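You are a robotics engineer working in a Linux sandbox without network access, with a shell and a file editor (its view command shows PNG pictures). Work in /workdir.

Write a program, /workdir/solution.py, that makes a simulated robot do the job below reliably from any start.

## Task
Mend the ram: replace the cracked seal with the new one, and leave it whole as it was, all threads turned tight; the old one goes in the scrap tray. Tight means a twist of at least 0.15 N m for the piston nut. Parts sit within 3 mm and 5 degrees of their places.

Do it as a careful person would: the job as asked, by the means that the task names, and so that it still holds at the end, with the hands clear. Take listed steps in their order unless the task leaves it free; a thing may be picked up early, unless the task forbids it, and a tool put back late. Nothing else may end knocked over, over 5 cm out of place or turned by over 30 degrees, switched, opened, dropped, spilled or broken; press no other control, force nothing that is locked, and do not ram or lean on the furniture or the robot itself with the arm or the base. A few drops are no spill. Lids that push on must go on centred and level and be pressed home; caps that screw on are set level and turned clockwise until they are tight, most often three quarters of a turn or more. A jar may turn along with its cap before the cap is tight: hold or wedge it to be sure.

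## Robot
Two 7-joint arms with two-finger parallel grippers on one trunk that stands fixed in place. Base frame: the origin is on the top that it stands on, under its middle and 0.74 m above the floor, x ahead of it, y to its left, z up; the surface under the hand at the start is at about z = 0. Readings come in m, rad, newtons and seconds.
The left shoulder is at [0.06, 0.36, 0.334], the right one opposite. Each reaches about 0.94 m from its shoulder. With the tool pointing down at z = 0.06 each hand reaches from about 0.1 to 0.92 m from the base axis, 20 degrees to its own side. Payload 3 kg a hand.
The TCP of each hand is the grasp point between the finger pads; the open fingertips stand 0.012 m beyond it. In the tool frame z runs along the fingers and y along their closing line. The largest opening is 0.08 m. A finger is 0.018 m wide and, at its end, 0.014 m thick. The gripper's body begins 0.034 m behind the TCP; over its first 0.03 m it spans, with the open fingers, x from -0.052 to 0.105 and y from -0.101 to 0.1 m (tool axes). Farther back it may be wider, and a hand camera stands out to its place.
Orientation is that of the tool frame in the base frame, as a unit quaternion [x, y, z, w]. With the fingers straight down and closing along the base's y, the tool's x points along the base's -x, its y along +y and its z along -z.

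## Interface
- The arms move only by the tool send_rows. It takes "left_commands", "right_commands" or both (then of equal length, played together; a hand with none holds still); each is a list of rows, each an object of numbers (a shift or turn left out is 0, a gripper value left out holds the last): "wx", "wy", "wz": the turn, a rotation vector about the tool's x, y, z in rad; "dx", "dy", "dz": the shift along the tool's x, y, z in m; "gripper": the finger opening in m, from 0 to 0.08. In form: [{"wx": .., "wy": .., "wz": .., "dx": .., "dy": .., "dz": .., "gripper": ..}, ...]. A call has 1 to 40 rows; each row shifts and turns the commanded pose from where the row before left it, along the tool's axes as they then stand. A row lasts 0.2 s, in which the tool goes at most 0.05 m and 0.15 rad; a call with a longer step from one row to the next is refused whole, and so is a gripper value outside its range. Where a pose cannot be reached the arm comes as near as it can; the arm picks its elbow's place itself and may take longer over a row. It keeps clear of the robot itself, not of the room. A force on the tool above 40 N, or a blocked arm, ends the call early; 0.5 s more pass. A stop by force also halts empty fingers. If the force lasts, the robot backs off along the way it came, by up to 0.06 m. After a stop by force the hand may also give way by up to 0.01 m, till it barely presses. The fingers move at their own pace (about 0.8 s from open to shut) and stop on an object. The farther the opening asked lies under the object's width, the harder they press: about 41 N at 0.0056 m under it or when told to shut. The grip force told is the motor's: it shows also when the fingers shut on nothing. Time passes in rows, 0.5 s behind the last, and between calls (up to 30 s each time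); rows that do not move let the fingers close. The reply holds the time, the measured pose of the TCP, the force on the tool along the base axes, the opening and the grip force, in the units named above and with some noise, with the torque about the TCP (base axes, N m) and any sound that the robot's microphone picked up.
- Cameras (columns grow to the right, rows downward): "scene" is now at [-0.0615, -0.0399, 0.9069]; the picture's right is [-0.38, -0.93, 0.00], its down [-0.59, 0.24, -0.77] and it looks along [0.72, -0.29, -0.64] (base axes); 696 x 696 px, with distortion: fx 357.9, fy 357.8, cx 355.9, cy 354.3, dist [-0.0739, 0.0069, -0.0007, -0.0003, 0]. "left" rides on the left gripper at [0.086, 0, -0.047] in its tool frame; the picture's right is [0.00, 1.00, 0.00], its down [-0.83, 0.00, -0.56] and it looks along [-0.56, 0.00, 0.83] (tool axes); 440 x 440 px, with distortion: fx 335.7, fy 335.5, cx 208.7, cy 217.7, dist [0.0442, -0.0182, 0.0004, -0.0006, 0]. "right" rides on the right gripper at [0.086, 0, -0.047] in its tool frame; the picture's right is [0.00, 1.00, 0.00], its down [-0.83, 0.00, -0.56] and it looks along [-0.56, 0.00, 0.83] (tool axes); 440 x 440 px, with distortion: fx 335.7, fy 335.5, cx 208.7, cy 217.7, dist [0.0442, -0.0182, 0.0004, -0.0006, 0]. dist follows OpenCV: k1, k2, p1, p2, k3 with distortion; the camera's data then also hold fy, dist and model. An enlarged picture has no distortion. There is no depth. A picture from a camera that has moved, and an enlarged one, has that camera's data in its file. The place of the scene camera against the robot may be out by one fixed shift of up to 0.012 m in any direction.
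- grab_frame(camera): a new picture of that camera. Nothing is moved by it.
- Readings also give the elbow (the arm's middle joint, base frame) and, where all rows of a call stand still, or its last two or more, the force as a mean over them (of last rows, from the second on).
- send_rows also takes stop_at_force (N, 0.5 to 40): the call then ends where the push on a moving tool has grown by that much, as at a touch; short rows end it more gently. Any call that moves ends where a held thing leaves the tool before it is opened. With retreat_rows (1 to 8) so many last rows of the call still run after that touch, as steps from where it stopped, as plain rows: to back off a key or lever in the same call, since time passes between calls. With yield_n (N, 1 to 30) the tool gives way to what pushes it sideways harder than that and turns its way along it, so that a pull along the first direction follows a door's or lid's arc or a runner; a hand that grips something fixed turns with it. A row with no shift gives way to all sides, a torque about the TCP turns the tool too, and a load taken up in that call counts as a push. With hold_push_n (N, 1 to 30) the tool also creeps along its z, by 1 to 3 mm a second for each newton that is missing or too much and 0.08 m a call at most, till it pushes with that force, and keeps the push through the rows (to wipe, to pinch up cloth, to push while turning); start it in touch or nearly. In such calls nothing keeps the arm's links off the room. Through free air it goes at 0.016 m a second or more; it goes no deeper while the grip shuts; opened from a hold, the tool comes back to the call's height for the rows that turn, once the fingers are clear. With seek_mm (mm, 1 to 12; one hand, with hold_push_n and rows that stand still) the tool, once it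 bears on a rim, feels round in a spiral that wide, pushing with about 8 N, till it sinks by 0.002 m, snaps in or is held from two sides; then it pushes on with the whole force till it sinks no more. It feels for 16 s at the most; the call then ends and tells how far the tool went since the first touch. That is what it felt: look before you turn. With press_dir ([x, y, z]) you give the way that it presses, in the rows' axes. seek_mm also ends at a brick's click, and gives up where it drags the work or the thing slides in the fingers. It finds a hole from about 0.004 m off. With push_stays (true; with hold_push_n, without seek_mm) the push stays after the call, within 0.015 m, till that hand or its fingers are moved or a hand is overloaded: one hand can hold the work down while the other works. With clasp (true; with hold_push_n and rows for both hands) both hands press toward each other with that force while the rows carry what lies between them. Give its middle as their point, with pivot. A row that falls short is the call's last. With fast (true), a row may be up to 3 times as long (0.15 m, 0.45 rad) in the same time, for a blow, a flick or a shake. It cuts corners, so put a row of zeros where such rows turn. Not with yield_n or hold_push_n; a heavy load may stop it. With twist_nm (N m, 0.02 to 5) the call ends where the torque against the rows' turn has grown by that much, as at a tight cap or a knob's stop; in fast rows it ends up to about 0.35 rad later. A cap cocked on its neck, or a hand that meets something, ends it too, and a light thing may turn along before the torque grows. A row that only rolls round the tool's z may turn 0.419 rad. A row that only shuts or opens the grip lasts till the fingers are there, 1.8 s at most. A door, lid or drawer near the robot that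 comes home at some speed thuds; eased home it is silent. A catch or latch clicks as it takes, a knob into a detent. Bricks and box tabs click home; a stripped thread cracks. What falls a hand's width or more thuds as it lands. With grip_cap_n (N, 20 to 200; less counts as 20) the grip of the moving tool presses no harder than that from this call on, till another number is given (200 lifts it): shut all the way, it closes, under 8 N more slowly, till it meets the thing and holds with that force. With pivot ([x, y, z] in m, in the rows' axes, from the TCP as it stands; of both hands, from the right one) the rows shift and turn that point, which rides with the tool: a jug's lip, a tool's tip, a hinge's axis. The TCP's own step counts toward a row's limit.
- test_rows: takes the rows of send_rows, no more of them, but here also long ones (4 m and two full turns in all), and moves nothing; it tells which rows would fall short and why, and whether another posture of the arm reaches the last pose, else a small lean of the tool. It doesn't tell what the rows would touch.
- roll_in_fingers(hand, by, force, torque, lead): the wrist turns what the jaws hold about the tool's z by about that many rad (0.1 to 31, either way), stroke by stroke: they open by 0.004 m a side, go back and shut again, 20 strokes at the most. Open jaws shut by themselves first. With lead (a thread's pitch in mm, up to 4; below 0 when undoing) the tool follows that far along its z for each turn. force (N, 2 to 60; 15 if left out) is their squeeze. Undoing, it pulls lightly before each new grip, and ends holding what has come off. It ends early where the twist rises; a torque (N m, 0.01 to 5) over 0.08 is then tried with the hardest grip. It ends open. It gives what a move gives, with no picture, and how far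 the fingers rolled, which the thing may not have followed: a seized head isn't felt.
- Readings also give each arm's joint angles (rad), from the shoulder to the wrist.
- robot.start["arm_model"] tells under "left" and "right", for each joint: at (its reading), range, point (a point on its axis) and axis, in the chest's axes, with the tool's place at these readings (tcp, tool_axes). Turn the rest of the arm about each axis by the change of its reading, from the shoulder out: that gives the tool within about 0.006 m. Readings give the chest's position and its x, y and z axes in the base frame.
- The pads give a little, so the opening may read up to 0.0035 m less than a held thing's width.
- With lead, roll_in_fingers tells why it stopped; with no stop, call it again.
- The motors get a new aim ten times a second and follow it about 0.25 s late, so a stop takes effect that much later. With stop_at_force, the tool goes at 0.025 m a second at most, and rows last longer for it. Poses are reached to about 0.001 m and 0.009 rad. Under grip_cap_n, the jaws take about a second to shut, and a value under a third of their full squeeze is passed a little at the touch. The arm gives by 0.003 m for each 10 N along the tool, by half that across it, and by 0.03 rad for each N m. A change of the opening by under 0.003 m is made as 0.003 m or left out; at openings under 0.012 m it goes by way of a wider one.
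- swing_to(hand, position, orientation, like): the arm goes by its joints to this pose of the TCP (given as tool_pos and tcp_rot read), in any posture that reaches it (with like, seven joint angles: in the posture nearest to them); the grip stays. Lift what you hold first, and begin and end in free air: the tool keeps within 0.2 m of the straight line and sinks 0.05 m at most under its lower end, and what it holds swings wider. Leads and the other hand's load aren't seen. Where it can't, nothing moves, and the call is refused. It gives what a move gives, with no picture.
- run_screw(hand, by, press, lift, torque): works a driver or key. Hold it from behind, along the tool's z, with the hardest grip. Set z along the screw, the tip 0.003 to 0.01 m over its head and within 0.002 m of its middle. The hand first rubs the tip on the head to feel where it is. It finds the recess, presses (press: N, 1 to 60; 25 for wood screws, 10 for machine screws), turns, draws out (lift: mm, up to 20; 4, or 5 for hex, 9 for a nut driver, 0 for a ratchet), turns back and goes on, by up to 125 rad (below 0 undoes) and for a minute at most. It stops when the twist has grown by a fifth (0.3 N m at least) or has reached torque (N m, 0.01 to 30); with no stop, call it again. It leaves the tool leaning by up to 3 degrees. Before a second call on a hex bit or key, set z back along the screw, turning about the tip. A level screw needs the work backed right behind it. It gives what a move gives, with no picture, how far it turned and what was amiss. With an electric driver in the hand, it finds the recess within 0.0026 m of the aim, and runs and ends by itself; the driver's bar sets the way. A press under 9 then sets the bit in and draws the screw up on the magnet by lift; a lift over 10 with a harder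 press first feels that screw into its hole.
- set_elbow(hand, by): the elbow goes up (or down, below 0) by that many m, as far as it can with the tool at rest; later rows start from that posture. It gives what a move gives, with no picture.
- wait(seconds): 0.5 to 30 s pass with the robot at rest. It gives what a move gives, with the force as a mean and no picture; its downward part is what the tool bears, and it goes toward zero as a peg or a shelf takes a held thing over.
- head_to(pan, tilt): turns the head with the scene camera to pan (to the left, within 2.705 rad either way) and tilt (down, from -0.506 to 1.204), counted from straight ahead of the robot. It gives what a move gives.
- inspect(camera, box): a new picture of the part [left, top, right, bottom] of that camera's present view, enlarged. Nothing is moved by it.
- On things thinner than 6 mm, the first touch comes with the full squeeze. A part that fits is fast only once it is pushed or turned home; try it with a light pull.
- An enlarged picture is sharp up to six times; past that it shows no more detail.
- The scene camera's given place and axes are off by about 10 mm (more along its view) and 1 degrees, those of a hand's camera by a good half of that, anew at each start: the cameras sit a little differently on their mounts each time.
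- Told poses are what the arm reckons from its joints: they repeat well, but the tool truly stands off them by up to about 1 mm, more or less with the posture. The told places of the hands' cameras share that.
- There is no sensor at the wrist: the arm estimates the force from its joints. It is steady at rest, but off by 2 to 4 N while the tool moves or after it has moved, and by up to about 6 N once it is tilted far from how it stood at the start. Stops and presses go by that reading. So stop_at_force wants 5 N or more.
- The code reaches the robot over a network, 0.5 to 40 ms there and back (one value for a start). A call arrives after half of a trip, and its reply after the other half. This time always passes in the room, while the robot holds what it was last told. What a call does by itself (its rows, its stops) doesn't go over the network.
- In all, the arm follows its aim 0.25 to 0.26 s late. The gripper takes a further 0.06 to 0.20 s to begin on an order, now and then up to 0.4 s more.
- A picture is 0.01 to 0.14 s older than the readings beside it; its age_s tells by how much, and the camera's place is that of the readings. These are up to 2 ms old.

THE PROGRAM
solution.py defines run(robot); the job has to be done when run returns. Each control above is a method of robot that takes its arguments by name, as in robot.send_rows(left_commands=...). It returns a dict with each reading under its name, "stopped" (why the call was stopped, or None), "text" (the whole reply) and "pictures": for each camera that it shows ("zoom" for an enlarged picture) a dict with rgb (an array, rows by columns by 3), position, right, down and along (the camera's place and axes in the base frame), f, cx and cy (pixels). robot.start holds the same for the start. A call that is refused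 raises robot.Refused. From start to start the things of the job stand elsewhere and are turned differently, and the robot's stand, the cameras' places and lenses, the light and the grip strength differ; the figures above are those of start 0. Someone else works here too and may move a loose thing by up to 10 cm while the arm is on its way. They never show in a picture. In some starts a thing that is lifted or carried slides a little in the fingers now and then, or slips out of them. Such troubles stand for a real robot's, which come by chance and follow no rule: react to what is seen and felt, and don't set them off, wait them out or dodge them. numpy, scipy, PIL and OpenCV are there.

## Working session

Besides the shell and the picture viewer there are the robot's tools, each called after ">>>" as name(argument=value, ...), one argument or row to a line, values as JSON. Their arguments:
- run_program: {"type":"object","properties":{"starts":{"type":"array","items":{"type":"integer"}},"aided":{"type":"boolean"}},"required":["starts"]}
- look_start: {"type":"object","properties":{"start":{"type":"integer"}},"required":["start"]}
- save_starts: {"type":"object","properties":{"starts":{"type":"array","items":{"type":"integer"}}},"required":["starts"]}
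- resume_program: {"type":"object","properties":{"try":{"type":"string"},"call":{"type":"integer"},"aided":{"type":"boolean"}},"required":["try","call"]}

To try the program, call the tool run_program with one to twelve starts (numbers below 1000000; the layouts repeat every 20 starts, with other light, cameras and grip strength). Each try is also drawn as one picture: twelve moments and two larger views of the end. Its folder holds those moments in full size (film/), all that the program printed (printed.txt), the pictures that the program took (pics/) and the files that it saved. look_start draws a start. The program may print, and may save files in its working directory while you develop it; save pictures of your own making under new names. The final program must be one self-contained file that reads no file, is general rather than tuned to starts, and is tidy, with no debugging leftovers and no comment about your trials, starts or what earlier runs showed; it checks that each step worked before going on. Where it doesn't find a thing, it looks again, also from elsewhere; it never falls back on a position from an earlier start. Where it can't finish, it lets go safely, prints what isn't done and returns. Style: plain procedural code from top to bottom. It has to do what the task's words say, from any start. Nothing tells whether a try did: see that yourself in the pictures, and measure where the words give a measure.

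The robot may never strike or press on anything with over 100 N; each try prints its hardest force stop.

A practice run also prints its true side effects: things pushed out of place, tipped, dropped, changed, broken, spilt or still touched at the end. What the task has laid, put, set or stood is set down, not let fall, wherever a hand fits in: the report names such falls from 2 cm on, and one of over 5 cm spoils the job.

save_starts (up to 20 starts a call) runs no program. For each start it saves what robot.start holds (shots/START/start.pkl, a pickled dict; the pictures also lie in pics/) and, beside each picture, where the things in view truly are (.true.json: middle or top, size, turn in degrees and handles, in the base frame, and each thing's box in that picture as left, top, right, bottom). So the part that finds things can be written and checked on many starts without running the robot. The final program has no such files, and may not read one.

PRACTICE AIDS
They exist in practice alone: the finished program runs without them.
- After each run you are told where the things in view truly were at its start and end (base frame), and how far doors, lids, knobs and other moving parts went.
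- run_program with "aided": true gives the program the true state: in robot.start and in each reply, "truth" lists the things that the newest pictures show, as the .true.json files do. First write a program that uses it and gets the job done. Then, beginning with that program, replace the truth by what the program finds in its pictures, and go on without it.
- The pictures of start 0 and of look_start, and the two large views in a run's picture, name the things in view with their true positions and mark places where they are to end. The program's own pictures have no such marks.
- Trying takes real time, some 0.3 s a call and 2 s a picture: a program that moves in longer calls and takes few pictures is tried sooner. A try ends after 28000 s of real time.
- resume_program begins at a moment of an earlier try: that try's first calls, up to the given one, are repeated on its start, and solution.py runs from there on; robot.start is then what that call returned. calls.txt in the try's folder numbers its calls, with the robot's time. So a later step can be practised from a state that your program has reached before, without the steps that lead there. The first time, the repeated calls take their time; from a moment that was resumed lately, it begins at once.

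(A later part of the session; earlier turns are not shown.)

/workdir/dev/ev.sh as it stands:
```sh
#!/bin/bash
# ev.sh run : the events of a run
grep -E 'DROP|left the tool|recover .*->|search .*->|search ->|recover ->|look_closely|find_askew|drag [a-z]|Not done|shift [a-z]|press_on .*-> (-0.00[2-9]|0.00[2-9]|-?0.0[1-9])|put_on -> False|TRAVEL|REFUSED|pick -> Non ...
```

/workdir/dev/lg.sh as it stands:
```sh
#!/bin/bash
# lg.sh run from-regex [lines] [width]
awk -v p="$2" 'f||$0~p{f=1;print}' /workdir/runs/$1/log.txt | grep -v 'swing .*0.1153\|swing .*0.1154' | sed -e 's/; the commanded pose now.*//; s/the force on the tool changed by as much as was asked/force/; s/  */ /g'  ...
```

>>> run_program(
  starts=[0,1,4,5,6,7,10,11,14,16,18,19],
  aided=true,
)

```text
start 0: the program ran to its end; ended at 1981 s after 1100 calls; force stops 1, the hardest at 40 N; side effects: none; picture: runs/026_start0/film.png
truly, at the start (base frame, m): piston body middle [0.55, -0.06, 0.083], turned 0.0 degrees; guide ring middle [0.55, -0.06, 0.072], turned 0.0 degrees; backing ring middle [0.55, -0.06, 0.079], turned 0.0 degrees; new seal middle [0.52, -0.183, 0.005], turned -76.0 degrees; backing ring middle [0.55, -0.06, 0.095], turned 0.0 degrees; guide ring middle [0.55, -0.06, 0.102], turned 0.0 degrees; piston plate middle [0.55, -0.06, 0.112], turned 0.0 degrees; buffer ring middle [0.55, -0.06, 0.121], turned 0.0 degrees; cushion sleeve middle [0.55, -0.06, 0.135], turned 0.0 degrees; thick washer middle [0.55, -0.06, 0.148], turned 0.0 degrees; piston nut middle [0.55, -0.06, 0.157], turned 0.0 degrees; cracked seal middle [0.55, -0.06, 0.087], turned 0.0 degrees; ram scrap top [0.828, -0.108, 0.004], turned 26.0 degrees; leaflet middle [0.569, 0.271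, 0.133], turned 18.0 degrees
truly, at the end (base frame, m): piston body middle [0.55, -0.06, 0.083], turned 2.0 degrees; guide ring middle [0.55, -0.06, 0.072], turned 5.0 degrees; backing ring middle [0.55, -0.06, 0.079], turned 4.0 degrees; new seal middle [0.55, -0.06, 0.087], turned 54.0 degrees; backing ring middle [0.55, -0.06, 0.095], turned -73.0 degrees; guide ring middle [0.55, -0.06, 0.102], turned 165.0 degrees; piston plate middle [0.55, -0.06, 0.111], turned -1.0 degrees; buffer ring middle [0.55, -0.06, 0.121], turned 21.0 degrees; cushion sleeve middle [0.55, -0.06, 0.135], turned 0.0 degrees; thick washer middle [0.55, -0.06, 0.148], turned 27.0 degrees; piston nut middle [0.55, -0.06, 0.157], turned 98.0 degrees; cracked seal middle [0.827, -0.11, 0.009], turned -87.0 degrees; ram scrap top [0.828, -0.108, 0.004], turned 26.0 degrees
The ram is whole again, with the new seal; the cracked one lies in the scrap tray.

start 1: the program ran to its end; ended at 1547 s after 893 calls; force stops 0; side effects: none; picture: runs/026_start1/film.png
truly, at the start (base frame, m): guide ring middle [0.29, -0.2, 0.072], turned -90.0 degrees; new seal middle [0.349, -0.018, 0.013], turned 162.0 degrees; guide ring middle [0.29, -0.2, 0.102], turned -90.0 degrees; piston plate middle [0.29, -0.2, 0.112], turned -90.0 degrees; buffer ring middle [0.29, -0.2, 0.121], turned -90.0 degrees; thick washer middle [0.29, -0.2, 0.148], turned -90.0 degrees; piston nut middle [0.29, -0.2, 0.157], turned -90.0 degrees; cracked seal middle [0.29, -0.2, 0.087], turned -90.0 degrees; ram scrap top [0.345, -0.538, 0.004], turned -103.0 degrees; leaflet middle [0.605, -0.112, 0.133], turned -81.0 degrees; seal block middle [0.295, -0.016, 0.008], turned -76.0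 degrees; scrap tray middle [0.345, -0.538, 0.016], turned -103.0 degrees
truly, at the end (base frame, m): piston body middle [0.29, -0.2, 0.083], turned -90.0 degrees; guide ring middle [0.289, -0.2, 0.072], turned -90.0 degrees; backing ring middle [0.289, -0.2, 0.079], turned -90.0 degrees; new seal middle [0.29, -0.2, 0.087], turned 87.0 degrees; backing ring middle [0.29, -0.2, 0.095], turned 128.0 degrees; guide ring middle [0.289, -0.2, 0.102], turned -163.0 degrees; piston plate middle [0.289, -0.2, 0.111], turned -61.0 degrees; buffer ring middle [0.29, -0.2, 0.121], turned 79.0 degrees; cushion sleeve middle [0.29, -0.2, 0.135], turned -104.0 degrees; thick washer middle [0.29, -0.2, 0.148], turned -76.0 degrees; piston nut middle [0.29, -0.2, 0.157], turned -115.0 degrees; cracked seal middle [0.355, -0.539, 0.009], turned 20.0 degrees; ram scrap top [0.345, -0.538, 0.004], turned -103.0 degrees
The ram is whole again, with the new seal; the cracked one lies in the scrap tray.

start 4: the program ran to its end; ended at 1457 s after 831 calls; force stops 0; side effects: none; picture: runs/026_start4/film.png
truly, at the start (base frame, m): new seal middle [0.054, -0.139, 0.016], turned -122.0 degrees; guide ring middle [0.276, -0.219, 0.102], turned -45.0 degrees; piston plate middle [0.276, -0.219, 0.112], turned -45.0 degrees; buffer ring middle [0.276, -0.219, 0.121], turned -45.0 degrees; cushion sleeve middle [0.276, -0.219, 0.135], turned -45.0 degrees; thick washer middle [0.276, -0.219, 0.148], turned -45.0 degrees; piston nut middle [0.276, -0.219, 0.157], turned -45.0 degrees; cracked seal middle [0.276, -0.219, 0.087], turned -45.0 degrees; ram scrap top [0.392, -0.535, 0.004], turned -48.0 degrees; scrap tray middle [0.392, -0.535, 0.016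], turned -48.0 degrees; leaflet middle [0.428, -0.026, 0.133], turned -58.0 degrees
truly, at the end (base frame, m): piston body middle [0.276, -0.219, 0.083], turned -45.0 degrees; new seal middle [0.276, -0.219, 0.087], turned 161.0 degrees; backing ring middle [0.103, 0.266, 0.003], turned -106.0 degrees; guide ring middle [0.42, -0.329, 0.004], turned 22.0 degrees; piston plate middle [0.389, 0.268, 0.005], turned 15.0 degrees; buffer ring middle [0.14, 0.138, 0.005], turned -95.0 degrees; cushion sleeve middle [0.259, -0.392, 0.01], turned -33.0 degrees; thick washer middle [0.45, -0.421, 0.003], turned 60.0 degrees; piston nut middle [0.361, -0.359, 0.007], turned 0.0 degrees; cracked seal middle [0.39, -0.537, 0.009], turned -166.0 degrees; ram scrap top [0.392, -0.535, 0.004], turned -48.0 degrees
Not done: the backing ring lies where no hand gets at it. Not on the rod: thick washer, cushion sleeve, buffer ring, piston plate, guide ring, backing ring, piston nut. The cracked seal is in the scrap tray.

start 5: the program ran to its end; ended at 1820 s after 1038 calls; force stops 0; side effects: none; picture: runs/026_start5/film.png
truly, at the start (base frame, m): piston body middle [0.29, -0.2, 0.083], turned -90.0 degrees; guide ring middle [0.29, -0.2, 0.072], turned -90.0 degrees; backing ring middle [0.29, -0.2, 0.079], turned -90.0 degrees; new seal middle [0.354, -0.066, 0.005], turned -140.0 degrees; backing ring middle [0.29, -0.2, 0.095], turned -90.0 degrees; guide ring middle [0.29, -0.2, 0.102], turned -90.0 degrees; piston plate middle [0.29, -0.2, 0.112], turned -90.0 degrees; buffer ring middle [0.29, -0.2, 0.121], turned -90.0 degrees; cushion sleeve middle [0.29, -0.2, 0.135], turned -90.0 degrees; thick washer middle [0.29, -0.2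, 0.148], turned -90.0 degrees; piston nut middle [0.29, -0.2, 0.157], turned -90.0 degrees; cracked seal middle [0.29, -0.2, 0.087], turned -90.0 degrees; ram scrap top [0.407, -0.482, 0.004], turned -66.0 degrees; leaflet middle [0.59, -0.112, 0.133], turned -85.0 degrees; scrap tray middle [0.407, -0.482, 0.016], turned -66.0 degrees
truly, at the end (base frame, m): piston body middle [0.29, -0.2, 0.083], turned -91.0 degrees; guide ring middle [0.29, -0.2, 0.072], turned -90.0 degrees; backing ring middle [0.289, -0.2, 0.079], turned -88.0 degrees; new seal middle [0.29, -0.2, 0.087], turned 63.0 degrees; backing ring middle [0.289, -0.2, 0.095], turned -54.0 degrees; guide ring middle [0.29, -0.2, 0.102], turned 154.0 degrees; piston plate middle [0.29, -0.2, 0.111], turned -150.0 degrees; buffer ring middle [0.29, -0.2, 0.121], turned -46.0 degrees; cushion sleeve middle [0.29, -0.2, 0.135], turned -62.0 degrees; thick washer middle [0.29, -0.2, 0.148], turned 103.0 degrees; piston nut middle [0.29, -0.2, 0.157], turned -111.0 degrees; cracked seal middle [0.417, -0.476, 0.009], turned -61.0 degrees; ram scrap top [0.407, -0.482, 0.004], turned -66.0 degrees
The ram is whole again, with the new seal; the cracked one lies in the scrap tray.

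start 6: the program ran to its end; ended at 2683 s after 1488 calls; force stops 0; side effects: ram seal old was dropped, not set down; picture: runs/026_start6/film.png
truly, at the start (base frame, m): piston body middle [0.55, -0.06, 0.083], turned 0.0 degrees; guide ring middle [0.55, -0.06, 0.072], turned 0.0 degrees; new seal middle [0.609, -0.008, 0.015], turned -148.0 degrees; backing ring middle [0.55, -0.06, 0.095], turned 0.0 degrees; guide ring middle [0.55, -0.06, 0.102], turned 0.0 degrees; piston plate middle [0.55, -0.06, 0.112], turned 0.0 degrees; buffer ring middle [0.55, -0.06, 0.121], turned 0.0 degrees; cushion sleeve middle [0.55, -0.06, 0.135], turned 0.0 degrees; thick washer middle [0.55, -0.06, 0.148], turned 0.0 degrees; piston nut middle [0.55, -0.06, 0.157], turned 0.0 degrees; cracked seal middle [0.55, -0.06, 0.087], turned 0.0 degrees; ram scrap top [0.794, -0.205, 0.004], turned -20.0 degrees; leaflet middle [0.562, 0.226, 0.133], turned -18.0 degrees; seal block middle [0.389, -0.22, 0.008], turned -30.0 degrees; scrap tray middle [0.794, -0.205, 0.016], turned -20.0 degrees
truly, at the end (base frame, m): 
Not done: the piston nut lies where no hand gets at it. Not on the rod: piston nut. The cracked seal is in the scrap tray.

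start 7: the program ran to its end; ended at 1886 s after 1114 calls; force stops 0; side effects: none; picture: runs/026_start7/film.png
truly, at the start (base frame, m): new seal middle [0.172, -0.012, 0.016], turned -97.0 degrees; guide ring middle [0.19, -0.15, 0.102], turned -90.0 degrees; piston plate middle [0.19, -0.15, 0.112], turned -90.0 degrees; buffer ring middle [0.19, -0.15, 0.121], turned -90.0 degrees; thick washer middle [0.19, -0.15, 0.148], turned -90.0 degrees; piston nut middle [0.19, -0.15, 0.157], turned -90.0 degrees; cracked seal middle [0.19, -0.15, 0.087], turned -90.0 degrees; ram scrap top [0.276, -0.37, 0.004], turned -123.0 degrees; scrap tray middle [0.276, -0.37, 0.016], turned -123.0 degrees; ram tube middle [0.56, -0.59, 0.049], turned 0.0 degrees; leaflet middle [0.546, -0.188, 0.133], turned -99.0 degrees
truly, at the end (base frame, m): piston body middle [0.19, -0.15, 0.083], turned -90.0 degrees; guide ring middle [0.19, -0.15, 0.072], turned -87.0 degrees; backing ring middle [0.189, -0.15, 0.079], turned -86.0 degrees; new seal middle [0.19, -0.15, 0.087], turned 91.0 degrees; backing ring middle [0.189, -0.15, 0.095], turned -88.0 degrees; guide ring middle [0.19, -0.15, 0.102], turned -126.0 degrees; piston plate middle [0.19, -0.15, 0.111], turned -89.0 degrees; buffer ring middle [0.19, -0.15, 0.121], turned -90.0 degrees; cushion sleeve middle [0.19, -0.15, 0.135], turned -61.0 degrees; thick washer middle [0.19, -0.15, 0.148], turned -78.0 degrees; piston nut middle [0.19, -0.15, 0.157], turned -55.0 degrees; cracked seal middle [0.275, -0.372, 0.009], turned 152.0 degrees; ram scrap top [0.276, -0.37, 0.004], turned -123.0 degrees
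The ram is whole again, with the new seal; the cracked one lies in the scrap tray.

start 10: the program ran to its end; ended at 2052 s after 1192 calls; force stops 1, the hardest at 48 N; side effects: none; picture: runs/026_start10/film.png
truly, at the start (base frame, m): guide ring middle [0.29, -0.2, 0.072], turned -90.0 degrees; new seal middle [0.246, 0.005, 0.014], turned 107.0 degrees; backing ring middle [0.29, -0.2, 0.095], turned -90.0 degrees; guide ring middle [0.29, -0.2, 0.102], turned -90.0 degrees; piston plate middle [0.29, -0.2, 0.112], turned -90.0 degrees; buffer ring middle [0.29, -0.2, 0.121], turned -90.0 degrees; cushion sleeve middle [0.29, -0.2, 0.135], turned -90.0 degrees; thick washer middle [0.29, -0.2, 0.148], turned -90.0 degrees; piston nut middle [0.29, -0.2, 0.157], turned -90.0 degrees; cracked seal middle [0.29, -0.2, 0.087], turned -90.0 degrees; ram scrap top [0.393, -0.555, 0.004], turned -119.0 degrees; leaflet middle [0.508, -0.026, 0.133], turned -94.0 degrees; scrap tray middle [0.393, -0.555, 0.016], turned -119.0 degrees; seal block middle [0.283, -0.031, 0.008], turned -103.0 degrees
truly, at the end (base frame, m): piston body middle [0.29, -0.2, 0.083], turned -88.0 degrees; guide ring middle [0.29, -0.201, 0.072], turned -90.0 degrees; backing ring middle [0.29, -0.2, 0.079], turned -90.0 degrees; new seal middle [0.29, -0.2, 0.087], turned 93.0 degrees; backing ring middle [0.29, -0.201, 0.095], turned -87.0 degrees; guide ring middle [0.29, -0.2, 0.102], turned -124.0 degrees; piston plate middle [0.29, -0.2, 0.111], turned 24.0 degrees; buffer ring middle [0.29, -0.2, 0.121], turned 14.0 degrees; cushion sleeve middle [0.29, -0.2, 0.135], turned -77.0 degrees; thick washer middle [0.29, -0.2, 0.148], turned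 -17.0 degrees; piston nut middle [0.29, -0.2, 0.157], turned -111.0 degrees; cracked seal middle [0.396, -0.558, 0.009], turned -159.0 degrees; ram scrap top [0.393, -0.555, 0.004], turned -119.0 degrees
The ram is whole again, with the new seal; the cracked one lies in the scrap tray.

start 11: the program ran to its end; ended at 2601 s after 1536 calls; force stops 1, the hardest at 50 N; side effects: none; picture: runs/026_start11/film.png
truly, at the start (base frame, m): piston body middle [0.276, -0.148, 0.083], turned -45.0 degrees; guide ring middle [0.276, -0.148, 0.072], turned -45.0 degrees; backing ring middle [0.276, -0.148, 0.079], turned -45.0 degrees; new seal middle [0.131, -0.006, 0.015], turned 128.0 degrees; backing ring middle [0.276, -0.148, 0.095], turned -45.0 degrees; guide ring middle [0.276, -0.148, 0.102], turned -45.0 degrees; piston plate middle [0.276, -0.148, 0.112], turned -45.0 degrees; buffer ring middle [0.276, -0.148, 0.121], turned -45.0 degrees; cushion sleeve middle [0.276, -0.148, 0.135], turned -45.0 degrees; thick washer middle [0.276, -0.148, 0.148], turned -45.0 degrees; piston nut middle [0.276, -0.148, 0.157], turned -45.0 degrees; cracked seal middle [0.276, -0.148, 0.087], turned -45.0 degrees; ram scrap top [0.434, -0.341, 0.004], turned -15.0 degrees; leaflet middle [0.433, 0.038, 0.133], turned -26.0 degrees; scrap tray middle [0.434, -0.341, 0.016], turned -15.0 degrees
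truly, at the end (base frame, m): piston body middle [0.276, -0.149, 0.083], turned -30.0 degrees; guide ring middle [0.276, -0.148, 0.072], turned -36.0 degrees; backing ring middle [0.276, -0.149, 0.079], turned -35.0 degrees; new seal middle [0.276, -0.149, 0.087], turned -40.0 degrees; backing ring middle [0.275, -0.149, 0.095], turned -146.0 degrees; guide ring middle [0.275, -0.149, 0.102], turned 94.0 degrees; piston plate middle [0.276, -0.148, 0.112], turned -56.0 degrees; buffer ring middle [0.276, -0.148, 0.121], turned 67.0 degrees; cushion sleeve middle [0.276, -0.149, 0.136], turned -44.0 degrees; thick washer middle [0.275, -0.149, 0.148], turned -60.0 degrees; piston nut middle [0.274, -0.147, 0.169], turned 19.0 degrees; cracked seal middle [0.436, -0.342, 0.009], turned -166.0 degrees; ram scrap top [0.434, -0.341, 0.004], turned -15.0 degrees
Not done: the piston nut could not be picked up. Not on the rod: piston nut. The cracked seal is in the scrap tray.

start 14: the program ran to its end; ended at 1604 s after 923 calls; force stops 0; side effects: none; picture: runs/026_start14/film.png
truly, at the start (base frame, m): new seal middle [0.077, -0.1, 0.014], turned -2.0 degrees; guide ring middle [0.276, -0.148, 0.102], turned -45.0 degrees; piston plate middle [0.276, -0.148, 0.112], turned -45.0 degrees; buffer ring middle [0.276, -0.148, 0.121], turned -45.0 degrees; cushion sleeve middle [0.276, -0.148, 0.135], turned -45.0 degrees; thick washer middle [0.276, -0.148, 0.148], turned -45.0 degrees; piston nut middle [0.276, -0.148, 0.157], turned -45.0 degrees; cracked seal middle [0.276, -0.148, 0.087], turned -45.0 degrees; ram scrap top [0.499, -0.397, 0.004], turned -52.0 degrees; leaflet middle [0.385, 0.148, 0.133], turned -37.0 degrees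; scrap tray middle [0.499, -0.397, 0.016], turned -52.0 degrees
truly, at the end (base frame, m): piston body middle [0.276, -0.148, 0.083], turned -47.0 degrees; guide ring middle [0.276, -0.148, 0.072], turned -46.0 degrees; backing ring middle [0.276, -0.148, 0.079], turned -46.0 degrees; new seal middle [0.276, -0.148, 0.087], turned 30.0 degrees; backing ring middle [0.276, -0.148, 0.095], turned 142.0 degrees; guide ring middle [0.276, -0.148, 0.102], turned -139.0 degrees; piston plate middle [0.276, -0.148, 0.111], turned 60.0 degrees; buffer ring middle [0.276, -0.148, 0.121], turned -46.0 degrees; cushion sleeve middle [0.276, -0.149, 0.135], turned -76.0 degrees; thick washer middle [0.275, -0.149, 0.148], turned 164.0 degrees; piston nut middle [0.276, -0.148, 0.157], turned -124.0 degrees; cracked seal middle [0.512, -0.388, 0.009], turned -43.0 degrees; ram scrap top [0.499, -0.397, 0.004], turned -52.0 degrees
The ram is whole again, with the new seal; the cracked one lies in the scrap tray.

start 16: the program ran to its end; ended at 1505 s after 883 calls; force stops 0; side effects: none; picture: runs/026_start16/film.png
truly, at the start (base frame, m): piston body middle [0.276, -0.148, 0.083], turned -45.0 degrees; guide ring middle [0.276, -0.148, 0.072], turned -45.0 degrees; new seal middle [0.171, 0.009, 0.013], turned -69.0 degrees; backing ring middle [0.276, -0.148, 0.095], turned -45.0 degrees; guide ring middle [0.276, -0.148, 0.102], turned -45.0 degrees; piston plate middle [0.276, -0.148, 0.112], turned -45.0 degrees; buffer ring middle [0.276, -0.148, 0.121], turned -45.0 degrees; cushion sleeve middle [0.276, -0.148, 0.135], turned -45.0 degrees; thick washer middle [0.276, -0.148, 0.148], turned -45.0 degrees; piston nut middle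 [0.276, -0.148, 0.157], turned -45.0 degrees; cracked seal middle [0.276, -0.148, 0.087], turned -45.0 degrees; ram scrap top [0.357, -0.368, 0.004], turned -48.0 degrees; leaflet middle [0.4, 0.089, 0.133], turned -32.0 degrees; scrap tray middle [0.357, -0.368, 0.016], turned -48.0 degrees
truly, at the end (base frame, m): piston body middle [0.276, -0.148, 0.083], turned -46.0 degrees; guide ring middle [0.276, -0.148, 0.072], turned -45.0 degrees; backing ring middle [0.276, -0.148, 0.079], turned -46.0 degrees; new seal middle [0.276, -0.148, 0.087], turned -66.0 degrees; backing ring middle [0.276, -0.148, 0.095], turned 38.0 degrees; guide ring middle [0.276, -0.149, 0.102], turned -159.0 degrees; piston plate middle [0.319, 0.275, 0.007], turned 42.0 degrees; buffer ring middle [0.63, -0.239, 0.005], turned 135.0 degrees; cushion sleeve middle [0.44, -0.305, 0.013], turned 78.0 degrees; thick washer middle [0.18, -0.3, 0.003], turned 31.0 degrees; piston nut middle [0.568, -0.181, 0.007], turned -30.0 degrees; cracked seal middle [0.356, -0.369, 0.009], turned 158.0 degrees; ram scrap top [0.357, -0.368, 0.004], turned -48.0 degrees
Not done: the piston plate lies where no hand gets at it. Not on the rod: thick washer, cushion sleeve, buffer ring, piston plate, piston nut. The cracked seal is in the scrap tray.

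start 18: the program ran to its end; ended at 2319 s after 1343 calls; force stops 0; side effects: none; picture: runs/026_start18/film.png
truly, at the start (base frame, m): guide ring middle [0.29, 0.1, 0.072], turned -90.0 degrees; new seal middle [0.397, 0.284, 0.012], turned 90.0 degrees; backing ring middle [0.29, 0.1, 0.095], turned -90.0 degrees; guide ring middle [0.29, 0.1, 0.102], turned -90.0 degrees; piston plate middle [0.29, 0.1, 0.112], turned -90.0 degrees; buffer ring middle [0.29, 0.1, 0.121], turned -90.0 degrees; cushion sleeve middle [0.29, 0.1, 0.135], turned -90.0 degrees; thick washer middle [0.29, 0.1, 0.148], turned -90.0 degrees; piston nut middle [0.29, 0.1, 0.157], turned -90.0 degrees; cracked seal middle [0.29, 0.1, 0.087], turned -90.0 degrees; ram scrap top [0.173, -0.146, 0.004], turned -70.0 degrees; leaflet middle [0.606, 0.061, 0.133], turned -89.0 degrees
truly, at the end (base frame, m): 
The ram is whole again, with the new seal; the cracked one lies in the scrap tray.

start 19: the program ran to its end; ended at 586 s after 315 calls; force stops 0; side effects: ram seal on the floor; picture: runs/026_start19/film.png
truly, at the start (base frame, m): piston body middle [0.55, -0.06, 0.083], turned 0.0 degrees; guide ring middle [0.55, -0.06, 0.072], turned 0.0 degrees; backing ring middle [0.55, -0.06, 0.079], turned 0.0 degrees; new seal middle [0.474, 0.031, 0.005], turned 92.0 degrees; backing ring middle [0.55, -0.06, 0.095], turned 0.0 degrees; guide ring middle [0.55, -0.06, 0.102], turned 0.0 degrees; piston plate middle [0.55, -0.06, 0.112], turned 0.0 degrees; buffer ring middle [0.55, -0.06, 0.121], turned 0.0 degrees; cushion sleeve middle [0.55, -0.06, 0.135], turned 0.0 degrees; thick washer middle [0.55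, -0.06, 0.148], turned 0.0 degrees; piston nut middle [0.55, -0.06, 0.157], turned 0.0 degrees; cracked seal middle [0.55, -0.06, 0.087], turned 0.0 degrees; ram scrap top [0.814, -0.135, 0.004], turned -35.0 degrees; leaflet middle [0.394, 0.204, 0.133], turned 1.0 degrees
truly, at the end (base frame, m): backing ring middle [0.55, -0.06, 0.095], turned 0.0 degrees; guide ring middle [0.55, -0.06, 0.102], turned 0.0 degrees; piston plate middle [0.55, -0.06, 0.112], turned 0.0 degrees; buffer ring middle [0.55, -0.06, 0.121], turned 0.0 degrees; cushion sleeve middle [0.55, -0.06, 0.135], turned 0.0 degrees; thick washer middle [0.55, -0.06, 0.148], turned 0.0 degrees; piston nut middle [0.55, -0.06, 0.157], turned 0.0 degrees; cracked seal middle [0.55, -0.06, 0.087], turned 0.0 degrees; ram scrap top [0.814, -0.135, 0.004], turned -35.0 degrees
Not done: the left arm finds no way to its side. Not on the rod: new seal. The cracked seal is not in the scrap tray.
The left hand stays where it is.
```

```bash
cd /workdir && for s in 4 16 19; do echo == $s; dev/ev.sh 026_start$s | tail -9 | cut -c1-170; done; echo; dev/lg.sh 026_start19 'DROP' 22 200
```

```text
== 4
[1397.0] DROP backing ring at [0.342 0.225 0.33 ] TRUE [0.103, 0.266, 0.003] y-106.0 t0
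[1397.0] put_on -> False TRUE [0.103, 0.266, 0.003] y-106.0 t0
[1407.8] find_askew backing ring -> None TRUE [0.103, 0.266, 0.003] y-106.0 t0
[1427.6] press_on left backing ring 15 -> -0.004 TRUE [0.103, 0.266, 0.003] y-106.0 t0
[1445.4] look_closely backing ring [0.107 0.26 0.007] -> (0.963 ([0.103 0.266 0.003 ] tilt0)) TRUE [0.103, 0.266, 0.003] y-106.0 t0
[1445.4] recover -> None TRUE [0.103, 0.266, 0.003] y-106.0 t0
[1445.4] shift backing ring (left 0.837) @825
[1445.4] drag backing ring @825
[1445.4] Not done: the backing ring lies where no hand gets at it. Not on the rod: thick washer, cushion sleeve, buffer ring, piston plate, guide ring
== 16
[1380.5] recover -> None TRUE [0.115, -0.183, 0.004] y-65.0 t0
[1397.9] DROP over rod guide ring [-0.010 0.003 0. ] TRUE [0.267, -0.146, 0.107] y-70.0 t22
[1400.1] put_on -> False TRUE [0.267, -0.146, 0.107] y-70.0 t22
[1409.7] find_askew guide ring -> ([0.268 -0.145 0.105] tilt21) TRUE [0.267, -0.146, 0.107] y-70.0 t22
[1409.7] recover -> None TRUE [0.267, -0.146, 0.107] y-70.0 t22
[1409.7] shift guide ring (left 0.837) @817
[1496.8] shift piston plate (left 0.837) @875
[1496.8] drag piston plate @875
[1496.8] Not done: the piston plate lies where no hand gets at it. Not on the rod: thick washer, cushion sleeve, buffer ring, piston plate, piston nut
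== 19
[580.6] Not done: the left arm finds no way to its side. Not on the rod: new seal. The cracked seal is not in the scrap tray.
[582.0] REFUSED swing_to it found no way there; nothing moved
[582.0] REFUSED swing_to it found no way there; nothing moved
[583.2] REFUSED swing_to it found no way there; nothing moved
[583.2] REFUSED swing_to it found no way there; nothing moved
[584.4] REFUSED swing_to it found no way there; nothing moved
[584.4] REFUSED swing_to it found no way there; nothing moved
[585.3] REFUSED swing_to it found no way there; nothing moved
[585.3] REFUSED swing_to it found no way there; nothing moved

[ 157.0] DROP new seal at [ 0.4982 -0.059 0.21 ] TRUE [-0.653, 0.3, -0.714] y-20.0 t90
[ 157.0] TRAVEL FAILED right [ 0.5401 -0.2098 0.0667] [ 0.3217 0.413 0.0044 2.2611 -0.23 0.634 -0.5241] at [ 0.5239 -0.1479 0.2095] [ 0.66 0.133 -0.195 2.217 -0.131 0.953 -0.635]
[ 157.0] first_reached (<right c1.6 az-120 l12 [ 0.5401 -0.2098 0.0167]> <right c1.6 az-90 l12 [0.39 0.0002 0.0167]> ..447) -> None 9s
[ 157.0] park -> False p[ 0.5239 -0.1479 0.2095] op0.0 F[-0.9, 0.0, 0.0] 10s
[ 157.0] recover new seal [ 0.5239 -0.1479 0.2095] @88
[ 160.0] search new seal [ 0.5239 -0.1479 0.2095] @90
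[ 181.0] find_flat (#30 #31) new seal [ 0.5015 -0.0189 0.005 ] -> (0.2349 ([ 0.4972 -0.0229 0.005 ] tilt0)) TRUE [-3.152, 1.192, -0.714] y-20.0 t90 
[ 181.0] find_lying (#30 #31) new seal [0.473 0.0278 0.007 ] -> (0.2349 ([ 0.4972 -0.0229 0.005 ] tilt0)) TRUE [-3.152, 1.192, -0.714] y-20.0 t90 
[ 181.0] look_closely new seal [0.473 0.0278 0.007 ] -> (0.2349 ([ 0.4972 -0.0229 0.005 ] tilt0)) TRUE [-3.152, 1.192, -0.714] y-20.0 t90 18s
[ 189.7] find_flat (#33) new seal [ 0.4739 -0.0418 0.005 ] -> (0.0000 None) TRUE [-3.152, 1.192, -0.714] y-20.0 t90 
[ 189.7] find_lying (#33) new seal [ 0.5239 -0.1479 0. ] -> (0.5864 ([ 0.4615 -0.0415 0.0239] tilt56)) TRUE [-3.152, 1.192, -0.714] y-20.0 t90 
[ 189.7] find_flat (#34) new seal [ 0.4668 -0.0861 0.005 ] -> (0.0000 None) TRUE [-3.152, 1.192, -0.714] y-20.0 t90 
[ 189.7] find_lying (#34) new seal [ 0.2639 -0.1479 0. ] -> (0.1495 ([ 0.4534 -0.0847 0.0258] tilt90)) TRUE [-3.152, 1.192, -0.714] y-20.0 t90 
[ 189.7] find_lying (#35) new seal [ 0.5239 -0.4079 0. ] -> (0.0000 None) TRUE [-3.152, 1.192, -0.714] y-20.0 t90 
[ 189.7] find_flat (#36) new seal [ 0.4738 -0.0752 0.005 ] -> (0.0000 None) TRUE [-3.152, 1.192, -0.714] y-20.0 t90 
[ 189.7] find_lying (#36) new seal [0.5239 0.1121 0. ] -> (0.6023 ([ 0.4615 -0.0742 0.0239] tilt57)) TRUE [-3.152, 1.192, -0.714] y-20.0 t90 
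[ 189.7] find_lying (#37) new seal [ 0.7839 -0.1479 0. ] -> (0.0000 None) TRUE [-3.152, 1.192, -0.714] y-20.0 t90 
[ 189.7] find_lying (#38) new seal [ 0.7839 -0.4079 0. ] -> (0.0000 None) TRUE [-3.152, 1.192, -0.714] y-20.0 t90 
[ 189.7] find_lying (#39) new seal [0.2639 0.1121 0. ] -> (0.0000 None) TRUE [-3.152, 1.192, -0.714] y-20.0 t90 
[ 189.7] find_lying (#40) new seal [ 0.2639 -0.4079 0. ] -> (0.0000 None) TRUE [-3.152, 1.192, -0.714] y-20.0 t90 
[ 189.7] find_lying (#41) new seal [0.7839 0.1121 0. ] -> (0.0000 None) TRUE [-3.152, 1.192, -0.714] y-20.0 t90 
[ 189.7] find_lying (#42) new seal [ 1.0439 -0.1479 0. ] -> (0.0000 None) TRUE [-3.152, 1.192, -0.714] y-20.0 t90 
```

```bash
cd /workdir && for s in 6 11; do echo == $s; dev/ev.sh 026_start$s | grep -v 'look_closely.*(0\.[0-5]' | tail -32 | cut -c1-160; done; grep -h 'above 40\|force on the tool' runs/026_start{0,10,11}/log.txt | grep -v 'as much as was asked' | cut -c1-200
```

```text
== 6
[2093.6] look_closely new seal [0.537 -0.205 0.007 ] -> (0.929 ([0.538 -0.208 0.005] tilt0)) TRUE [0.54, -0.211, 0.005] y-148.0 t0
[2093.6] recover -> None TRUE [0.54, -0.211, 0.005] y-148.0 t0
[2146.4] press_on right new seal 30 -> -0.003 TRUE [0.54, -0.211, 0.005] y-148.0 t0
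[2146.4] put_on -> False TRUE [0.54, -0.211, 0.005] y-148.0 t0
[2158.8] find_askew new seal -> None TRUE [0.54, -0.211, 0.005] y-148.0 t0
[2180.0] recover -> None TRUE [0.54, -0.211, 0.005] y-148.0 t0
[2197.5] #1133 NATURAL
[2197.5] put_on -> False TRUE [0.628, -0.331, 0.003] y-95.0 t0
[2210.7] find_askew backing ring -> None TRUE [0.628, -0.331, 0.003] y-95.0 t0
[2230.5] press_on right backing ring 15 -> -0.004 TRUE [0.628, -0.331, 0.003] y-95.0 t0
[2251.8] look_closely backing ring [0.593 -0.194 0.007 ] -> (0.889 ([0.590 -0.196 0.003] tilt0)) TRUE [0.628, -0.331, 0.003] y-95.0 t0
[2251.8] recover -> None TRUE [0.628, -0.331, 0.003] y-95.0 t0
[2270.7] DROP over rod backing ring [0.007 -0.002 0. ] TRUE [0.628, -0.331, 0.003] y-95.0 t0
[2272.9] put_on -> False TRUE [0.628, -0.331, 0.003] y-95.0 t0
[2282.7] find_askew backing ring -> None TRUE [0.628, -0.331, 0.003] y-95.0 t0
[2305.8] recover -> None TRUE [0.628, -0.331, 0.003] y-95.0 t0
[2326.5] DROP over rod guide ring [0.003 -0.002 0. ] TRUE [0.72, 0.0, 0.004] y178.0 t0
[2328.7] put_on -> False TRUE [0.72, 0.0, 0.004] y178.0 t0
[2340.8] find_askew guide ring -> ([0.56 -0.058 0.107] tilt21) TRUE [0.72, 0.0, 0.004] y178.0 t0
[2340.8] recover -> None TRUE [0.72, 0.0, 0.004] y178.0 t0
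[2340.8] shift guide ring (right 0.837) @1242
[2483.6] DROP buffer ring at [0.360 -0.032 0.197] TRUE [0.33, -0.031, 0.005] y14.0 t0
[2483.6] put_on -> False TRUE [0.33, -0.031, 0.005] y14.0 t0
[2502.2] press_on right buffer ring 15 -> -0.003 TRUE [0.33, -0.031, 0.005] y14.0 t0
[2545.6] look_closely buffer ring [0.375 -0.034 0.007 ] -> (0.979 ([0.385 -0.033 0.004] tilt0)) TRUE [0.33, -0.031, 0.005] y14.0 t0
[2545.6] recover -> None TRUE [0.33, -0.031, 0.005] y14.0 t0
[2658.2] DROP over rod thick washer [-0.000 -0.001 0. ] TRUE [0.42, 0.0, 0.003] y46.0 t0
[2660.4] put_on -> False TRUE [0.42, 0.0, 0.003] y46.0 t0
[2674.5] recover -> None TRUE [0.42, 0.0, 0.003] y46.0 t0
[2674.5] shift piston nut (right 0.000) @1484
[2674.5] drag piston nut @1484
[2674.5] Not done: the piston nut lies where no hand gets at it. Not on the rod: piston nut. The cracked seal is in the scrap tray.
== 11
[2092.8] look_closely piston nut [0.133 -0.006 0.007 ] -> (0.736 ([0.115 -0.046 0.021] tilt103)) TRUE [0.274, -0.147, 0.169] y19.0 t26
[2135.8] look_closely piston nut [0.328 -0.161 0.007 ] -> (0.606 ([0.312 -0.158 0.045] tilt178)) TRUE [0.274, -0.147, 0.169] y19.0 t26
[2135.8] recover -> None TRUE [0.274, -0.147, 0.169] y19.0 t26
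[2135.8] pick -> None TRUE [0.274, -0.147, 0.169] y19.0 t26
[2135.8] shift piston nut (left 0.000) @1276
[2172.9] look_closely piston nut [0.133 -0.006 0.007 ] -> (0.699 ([0.119 -0.053 0.022 ] tilt103)) TRUE [0.274, -0.147, 0.169] y19.0 t26
[2215.0] recover -> None TRUE [0.274, -0.147, 0.169] y19.0 t26
[2215.0] pick -> None TRUE [0.274, -0.147, 0.169] y19.0 t26
[2215.0] shift piston nut (left 0.000) @1321
[2256.9] look_closely piston nut [0.133 -0.006 0.007 ] -> (0.715 ([0.114 -0.045 0.021] tilt103)) TRUE [0.274, -0.147, 0.169] y19.0 t26
[2296.9] look_closely piston nut [0.328 -0.161 0.007 ] -> (0.606 ([0.312 -0.158 0.045] tilt178)) TRUE [0.274, -0.147, 0.169] y19.0 t26
[2296.9] recover -> None TRUE [0.274, -0.147, 0.169] y19.0 t26
[2296.9] pick -> None TRUE [0.274, -0.147, 0.169] y19.0 t26
[2296.9] shift piston nut (left 0.000) @1369
[2332.0] look_closely piston nut [0.133 -0.006 0.007 ] -> (0.683 ([0.114 -0.045 0.021] tilt103)) TRUE [0.274, -0.147, 0.169] y19.0 t26
[2347.6] look_closely piston nut [0.328 -0.161 0.007 ] -> (0.606 ([0.312 -0.158 0.045] tilt178)) TRUE [0.274, -0.147, 0.169] y19.0 t26
[2347.6] recover -> None TRUE [0.274, -0.147, 0.169] y19.0 t26
[2347.6] pick -> None TRUE [0.274, -0.147, 0.169] y19.0 t26
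[2347.6] shift piston nut (left 0.000) @1399
[2395.1] look_closely piston nut [0.133 -0.006 0.007 ] -> (0.668 ([0.119 -0.046 0.014] tilt40)) TRUE [0.274, -0.147, 0.169] y19.0 t26
[2409.6] recover -> None TRUE [0.274, -0.147, 0.169] y19.0 t26
[2409.6] pick -> None TRUE [0.274, -0.147, 0.169] y19.0 t26
[2409.6] shift piston nut (left 0.000) @1432
[2409.6] drag piston nut @1432
[2459.4] look_closely piston nut [0.133 -0.006 0.007 ] -> (0.694 ([0.116 -0.049 0.021] tilt103)) TRUE [0.274, -0.147, 0.169] y19.0 t26
[2501.6] recover -> None TRUE [0.274, -0.147, 0.169] y19.0 t26
[2501.6] shift piston nut (left 0.000) @1481
[2549.2] look_closely piston nut [0.133 -0.006 0.007 ] -> (0.720 ([0.114 -0.046 0.021] tilt103)) TRUE [0.274, -0.147, 0.169] y19.0 t26
[2588.9] look_closely piston nut [0.328 -0.161 0.007 ] -> (0.606 ([0.312 -0.158 0.045] tilt177)) TRUE [0.274, -0.147, 0.169] y19.0 t26
[2588.9] recover -> None TRUE [0.274, -0.147, 0.169] y19.0 t26
[2588.9] pick -> None TRUE [0.274, -0.147, 0.169] y19.0 t26
[2588.9] Not done: the piston nut could not be picked up. Not on the rod: piston nut. The cracked seal is in the scrap tray.
[ 656.3]    #330 send_rows: stopped in row 1 (right hand): the force on the tool passed its limit at 40 N (the readings are from after the stop); the commanded pose is now the measured one
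[1047.0]    #582 send_rows: stopped in row 2 (left hand): the force on the tool passed its limit at 48 N (the readings are from after the stop); the commanded pose is now the measured one
[ 630.1]    #297 send_rows: stopped in row 4 (left hand): the force on the tool passed its limit at 50 N (the readings are from after the stop); the commanded pose is now the measured one
```

```bash
cd /workdir && df -h . | tail -1; du -sh runs | tail -1; dev/ev.sh 026_start6 | grep -v 'look_closely.*(0\.[0-5]' | grep -i 'nut\|cracked' | cut -c1-160; dev/lg.sh 026_start6 'scrap_old_seal @' 60 170 | grep -v 'swing\|first_reached\|find_flat'; dev/ev.sh 026_start16 | grep plate
```

```text
/dev/vda        252G  7.5G   74G  10% /
5.9G	runs
[359.7] DROP over rod piston nut [0.001 0.001 0. ] TRUE [0.551, -0.056, 0.17] y18.0 t36
[410.6] look_closely piston nut [0.612 0.002 0.007 ] -> (0.669 ([0.609 -0.006 0.021] tilt103)) TRUE [0.551, -0.056, 0.17] y18.0 t36
[421.5] look_closely piston nut [0.616 -0.028 0.007] -> (0.639 ([0.612 -0.015 0.007 ] tilt0)) TRUE [0.551, -0.056, 0.17] y18.0 t36
[443.2] shift piston nut @170
[477.1] look_closely piston nut [0.612 0.002 0.007 ] -> (0.682 ([0.609 -0.007 0.021] tilt103)) TRUE [0.551, -0.056, 0.17] y18.0 t36
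[551.0] shift piston nut @225
[584.4] look_closely piston nut [0.612 0.002 0.007 ] -> (0.669 ([0.608 -0.007 0.021] tilt103)) TRUE [0.551, -0.056, 0.17] y18.0 t36
[655.7] shift piston nut @280
[773.7] look_closely piston nut [0.608 -0.007 0. ] -> (0.600 ([0.613 -0.008 0.021] tilt103)) TRUE [0.551, -0.056, 0.17] y18.0 t36
[916.3] look_closely piston nut [0.364 -0.235 0.012] -> (0.669 ([0.361 -0.228 0.020] tilt103)) TRUE [0.551, -0.056, 0.17] y18.0 t36
[939.2] look_closely piston nut [0.909 0.294 0.007 ] -> (0.607 ([0.908 0.297 0.007 ] tilt180)) TRUE [0.551, -0.056, 0.17] y18.0 t36
[1050.1] look_closely piston nut [0.389 -0.454 0.010] -> (0.645 ([0.405 -0.455 0.011] tilt103)) TRUE [0.551, -0.056, 0.17] y18.0 t36
[1476.7] look_closely piston nut [-0.096 0.023 0.007 ] -> (0.760 ([-0.073 -0.010 0.010] tilt103)) TRUE [0.551, -0.056, 0.17] y18.0 t36
[1993.8] DROP cracked seal at [0.773 -0.240 0.095] TRUE [0.719, -0.329, 0.054] y-69.0 t0
[2017.3] look_closely cracked seal [0.796 -0.180 0.007 ] -> (0.935 ([0.797 -0.182 0.009] tilt1)) TRUE [0.719, -0.329, 0.054] y-69.0 t0
[2674.5] shift piston nut (right 0.000) @1484
[2674.5] drag piston nut @1484
[2674.5] Not done: the piston nut lies where no hand gets at it. Not on the rod: piston nut. The cracked seal is in the scrap tray.
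[1972.5] scrap_old_seal @979
[1972.5] tray_grip -> (right 0.0000) 
[1972.5] pick cracked seal (<right c0.2 az-135 l0 [ 0.7206 -0.3292 0.0145]> <right c0.3 az-150 l0 [ 0.7206 -0.3292 0.0145]> ..24) @979
[1988.1] close_on right cracked seal ([ 0.7207 -0.3284 0.005 ] tilt0) -> True TRUE [0.72, -0.33, 0.005] y-69.0 t0 p[ 0.721 -0.3288 0.0145] op0.0502 F[0.4, 0.1, 0.5] 6s
[1989.6] pick -> right TRUE [0.719, -0.329, 0.055] y-69.0 t0 15s
[1989.6] over_tray right @992
[1993.8] DROP cracked seal at [ 0.7734 -0.2408 0.0957] TRUE [0.719, -0.329, 0.054] y-69.0 t0
[1993.8] TRAVEL FAILED right [ 0.7946 -0.2057 0.1086] [ 0.2083 0.9035 -0.0002 1.2688 -0.0053 0.9697 -1.5365] at [ 0.7951 -0.2063 0.1095] [ 0.436 0.937 -0.333 1.257 0.314 
[1993.8] over_tray -> None p[ 0.7951 -0.2063 0.1095] op0.0 F[-1.1, 0.4, 1.3] 5s
[1993.8] recover cracked seal [ 0.7951 -0.2063 0.1095] @995
[1997.0] search cracked seal [ 0.7951 -0.2063 0.1095] @997
[2017.3] find_lying (#150 #151) cracked seal [ 0.7966 -0.1807 0.007 ] -> (0.9359 ([ 0.7977 -0.1828 0.0096] tilt1)) TRUE [0.719, -0.329, 0.054] y-69.0 t0 
[2017.3] look_closely cracked seal [ 0.7966 -0.1807 0.007 ] -> (0.9359 ([ 0.7977 -0.1828 0.0096] tilt1)) TRUE [0.719, -0.329, 0.054] y-69.0 t0 14s
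[2017.3] search -> None TRUE [0.719, -0.329, 0.054] y-69.0 t0 21s
[2017.3] recover -> None TRUE [0.719, -0.329, 0.054] y-69.0 t0 23s
[2017.3] scrap_old_seal -> None 44s
[2017.3] mount new seal @1010
[2017.3] pick new seal (<right c0.4 az150 l48 [ 0.5431 -0.2117 0.0167]> <right c0.4 az135 l48 [ 0.5426 -0.2123 0.0167]> ..15) @1010
[2034.9] close_on right new seal ([ 0.5405 -0.211 0.0051] tilt0) -> True TRUE [0.54, -0.211, 0.005] y-148.0 t0 p[ 0.5429 -0.2129 0.0158] op0.0499 F[-0.1, 1.8, 1.0] 6s
[2036.4] pick -> right TRUE [0.54, -0.211, 0.005] y-148.0 t0 17s
[2036.4] put_on new seal @1023
[2038.8] #1025 send_rows: heard: thud
[2040.1] DROP new seal at [ 0.5424 -0.212 0.21 ] TRUE [0.54, -0.211, 0.005] y-148.0 t0
[2040.1] TRAVEL FAILED right [ 0.5538 -0.0613 0.1967] [ 0.3469 0.5693 -0.0057 1.6564 0.6034 1.5484 0.6526] at [ 0.5473 -0.1517 0.2101] [ 0.625 0.517 -0.487 1.763 0.684 1.
[2040.1] put_on -> False TRUE [0.54, -0.211, 0.005] y-148.0 t0 4s
[2040.1] recover new seal [ 0.5473 -0.1517 0.2101] @1026
[2052.9] find_askew new seal -> None TRUE [0.54, -0.211, 0.005] y-148.0 t0 10s
[2070.7] bear_down right 0.0909 30 -> -0.0082 p[ 0.5486 -0.0556 0.0986] op0.041 F[0.4, -0.6, 2.6] 9s
[2073.0] press_on right new seal 30 -> -0.0082 TRUE [0.54, -0.211, 0.005] y-148.0 t0 p[ 0.5495 -0.0574 0.2063] op0.041 F[0.4, 0.3, 2.1] 12s
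[2073.0] search new seal [ 0.5473 -0.1517 0.2101] @1047
[2093.6] find_lying (#157 #158) new seal [ 0.5376 -0.2052 0.007 ] -> (0.9296 ([ 0.5381 -0.2081 0.0051] tilt0)) TRUE [0.54, -0.211, 0.005] y-148.0 t0 
[2093.6] look_closely new seal [ 0.5376 -0.2052 0.007 ] -> (0.9296 ([ 0.5381 -0.2081 0.0051] tilt0)) TRUE [0.54, -0.211, 0.005] y-148.0 t0 15s
[2093.6] search -> None TRUE [0.54, -0.211, 0.005] y-148.0 t0 20s
[2093.6] recover -> None TRUE [0.54, -0.211, 0.005] y-148.0 t0 48s
[2093.6] pick new seal (<right c0.5 az135 l48 [ 0.5402 -0.2101 0.0168]> <right c0.5 az150 l48 [ 0.5406 -0.2095 0.0168]> ..14) @1061
[2113.4] close_on right new seal ([ 0.5384 -0.2079 0.0052] tilt0) -> True TRUE [0.54, -0.211, 0.005] y-148.0 t0 p[ 0.5404 -0.2104 0.0168] op0.0501 F[-0.5, 0.6, 0.3] 6s
[2114.9] pick -> right TRUE [0.54, -0.211, 0.005] y-148.0 t0 19s
[2114.9] put_on new seal @1074
[2118.1] find_held #160 new seal ([ 0.5507 -0.06 0.1856] tilt0) -> (0.8636 ([ 0.5509 -0.0598 0.1857] tilt0)) TRUE [0.54, -0.211, 0.005] y-148.0 t0 
[2125.1] find_held #161 new seal ([ 0.551 -0.0599 0.1318] tilt0) -> (0.7705 ([ 0.5507 -0.0598 0.1324] tilt0)) TRUE [0.54, -0.211, 0.005] y-148.0 t0 
[2130.0] line_up right new seal -> True TRUE [0.54, -0.211, 0.005] y-148.0 t0 p[ 0.5531 -0.0638 0.1425] op0.0501 F[-0.6, 2.0, 0.8] 16s
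[2137.0] bear_down right 0.0445 30 -> -0.0004 TRUE [0.54, -0.211, 0.005] y-148.0 t0 p[ 0.5548 -0.0647 0.0972] op0.0497 F[2.7, 1.8, 1.6] 17s
[2137.0] thread_on right new seal 0.0870 -> True TRUE [0.54, -0.211, 0.005] y-148.0 t0 p[ 0.5548 -0.0647 0.0972] op0.0497 F[2.7, 1.8, 1.6] 17s
[2144.3] bear_down right 0.0096 30 -> -0.0034 p[ 0.5547 -0.0645 0.1033] op0.0491 F[1.1, 0.2, 1.8] 9s
[2146.4] press_on right new seal 30 -> -0.0034 TRUE [0.54, -0.211, 0.005] y-148.0 t0 p[ 0.5545 -0.065 0.2058] op0.0491 F[0.8, 0.8, -3.3] 19s
[2146.4] put_on -> False TRUE [0.54, -0.211, 0.005] y-148.0 t0 59s
[526.1] DROP piston plate at [0.317 0.224 0.33 ] TRUE [0.319, 0.275, 0.007] y42.0 t4
[547.7] press_on left piston plate 15 -> -0.005 TRUE [0.319, 0.275, 0.007] y42.0 t4
[563.7] look_closely piston plate [0.305 0.286 0.007 ] -> (0.955 ([0.319 0.275 0.005 ] tilt0)) TRUE [0.319, 0.275, 0.007] y42.0 t4
[1496.8] shift piston plate (left 0.837) @875
[1496.8] drag piston plate @875
[1496.8] Not done: the piston plate lies where no hand gets at it. Not on the rod: thick washer, cushion sleeve, buffer ring, piston plate, piston nut
```

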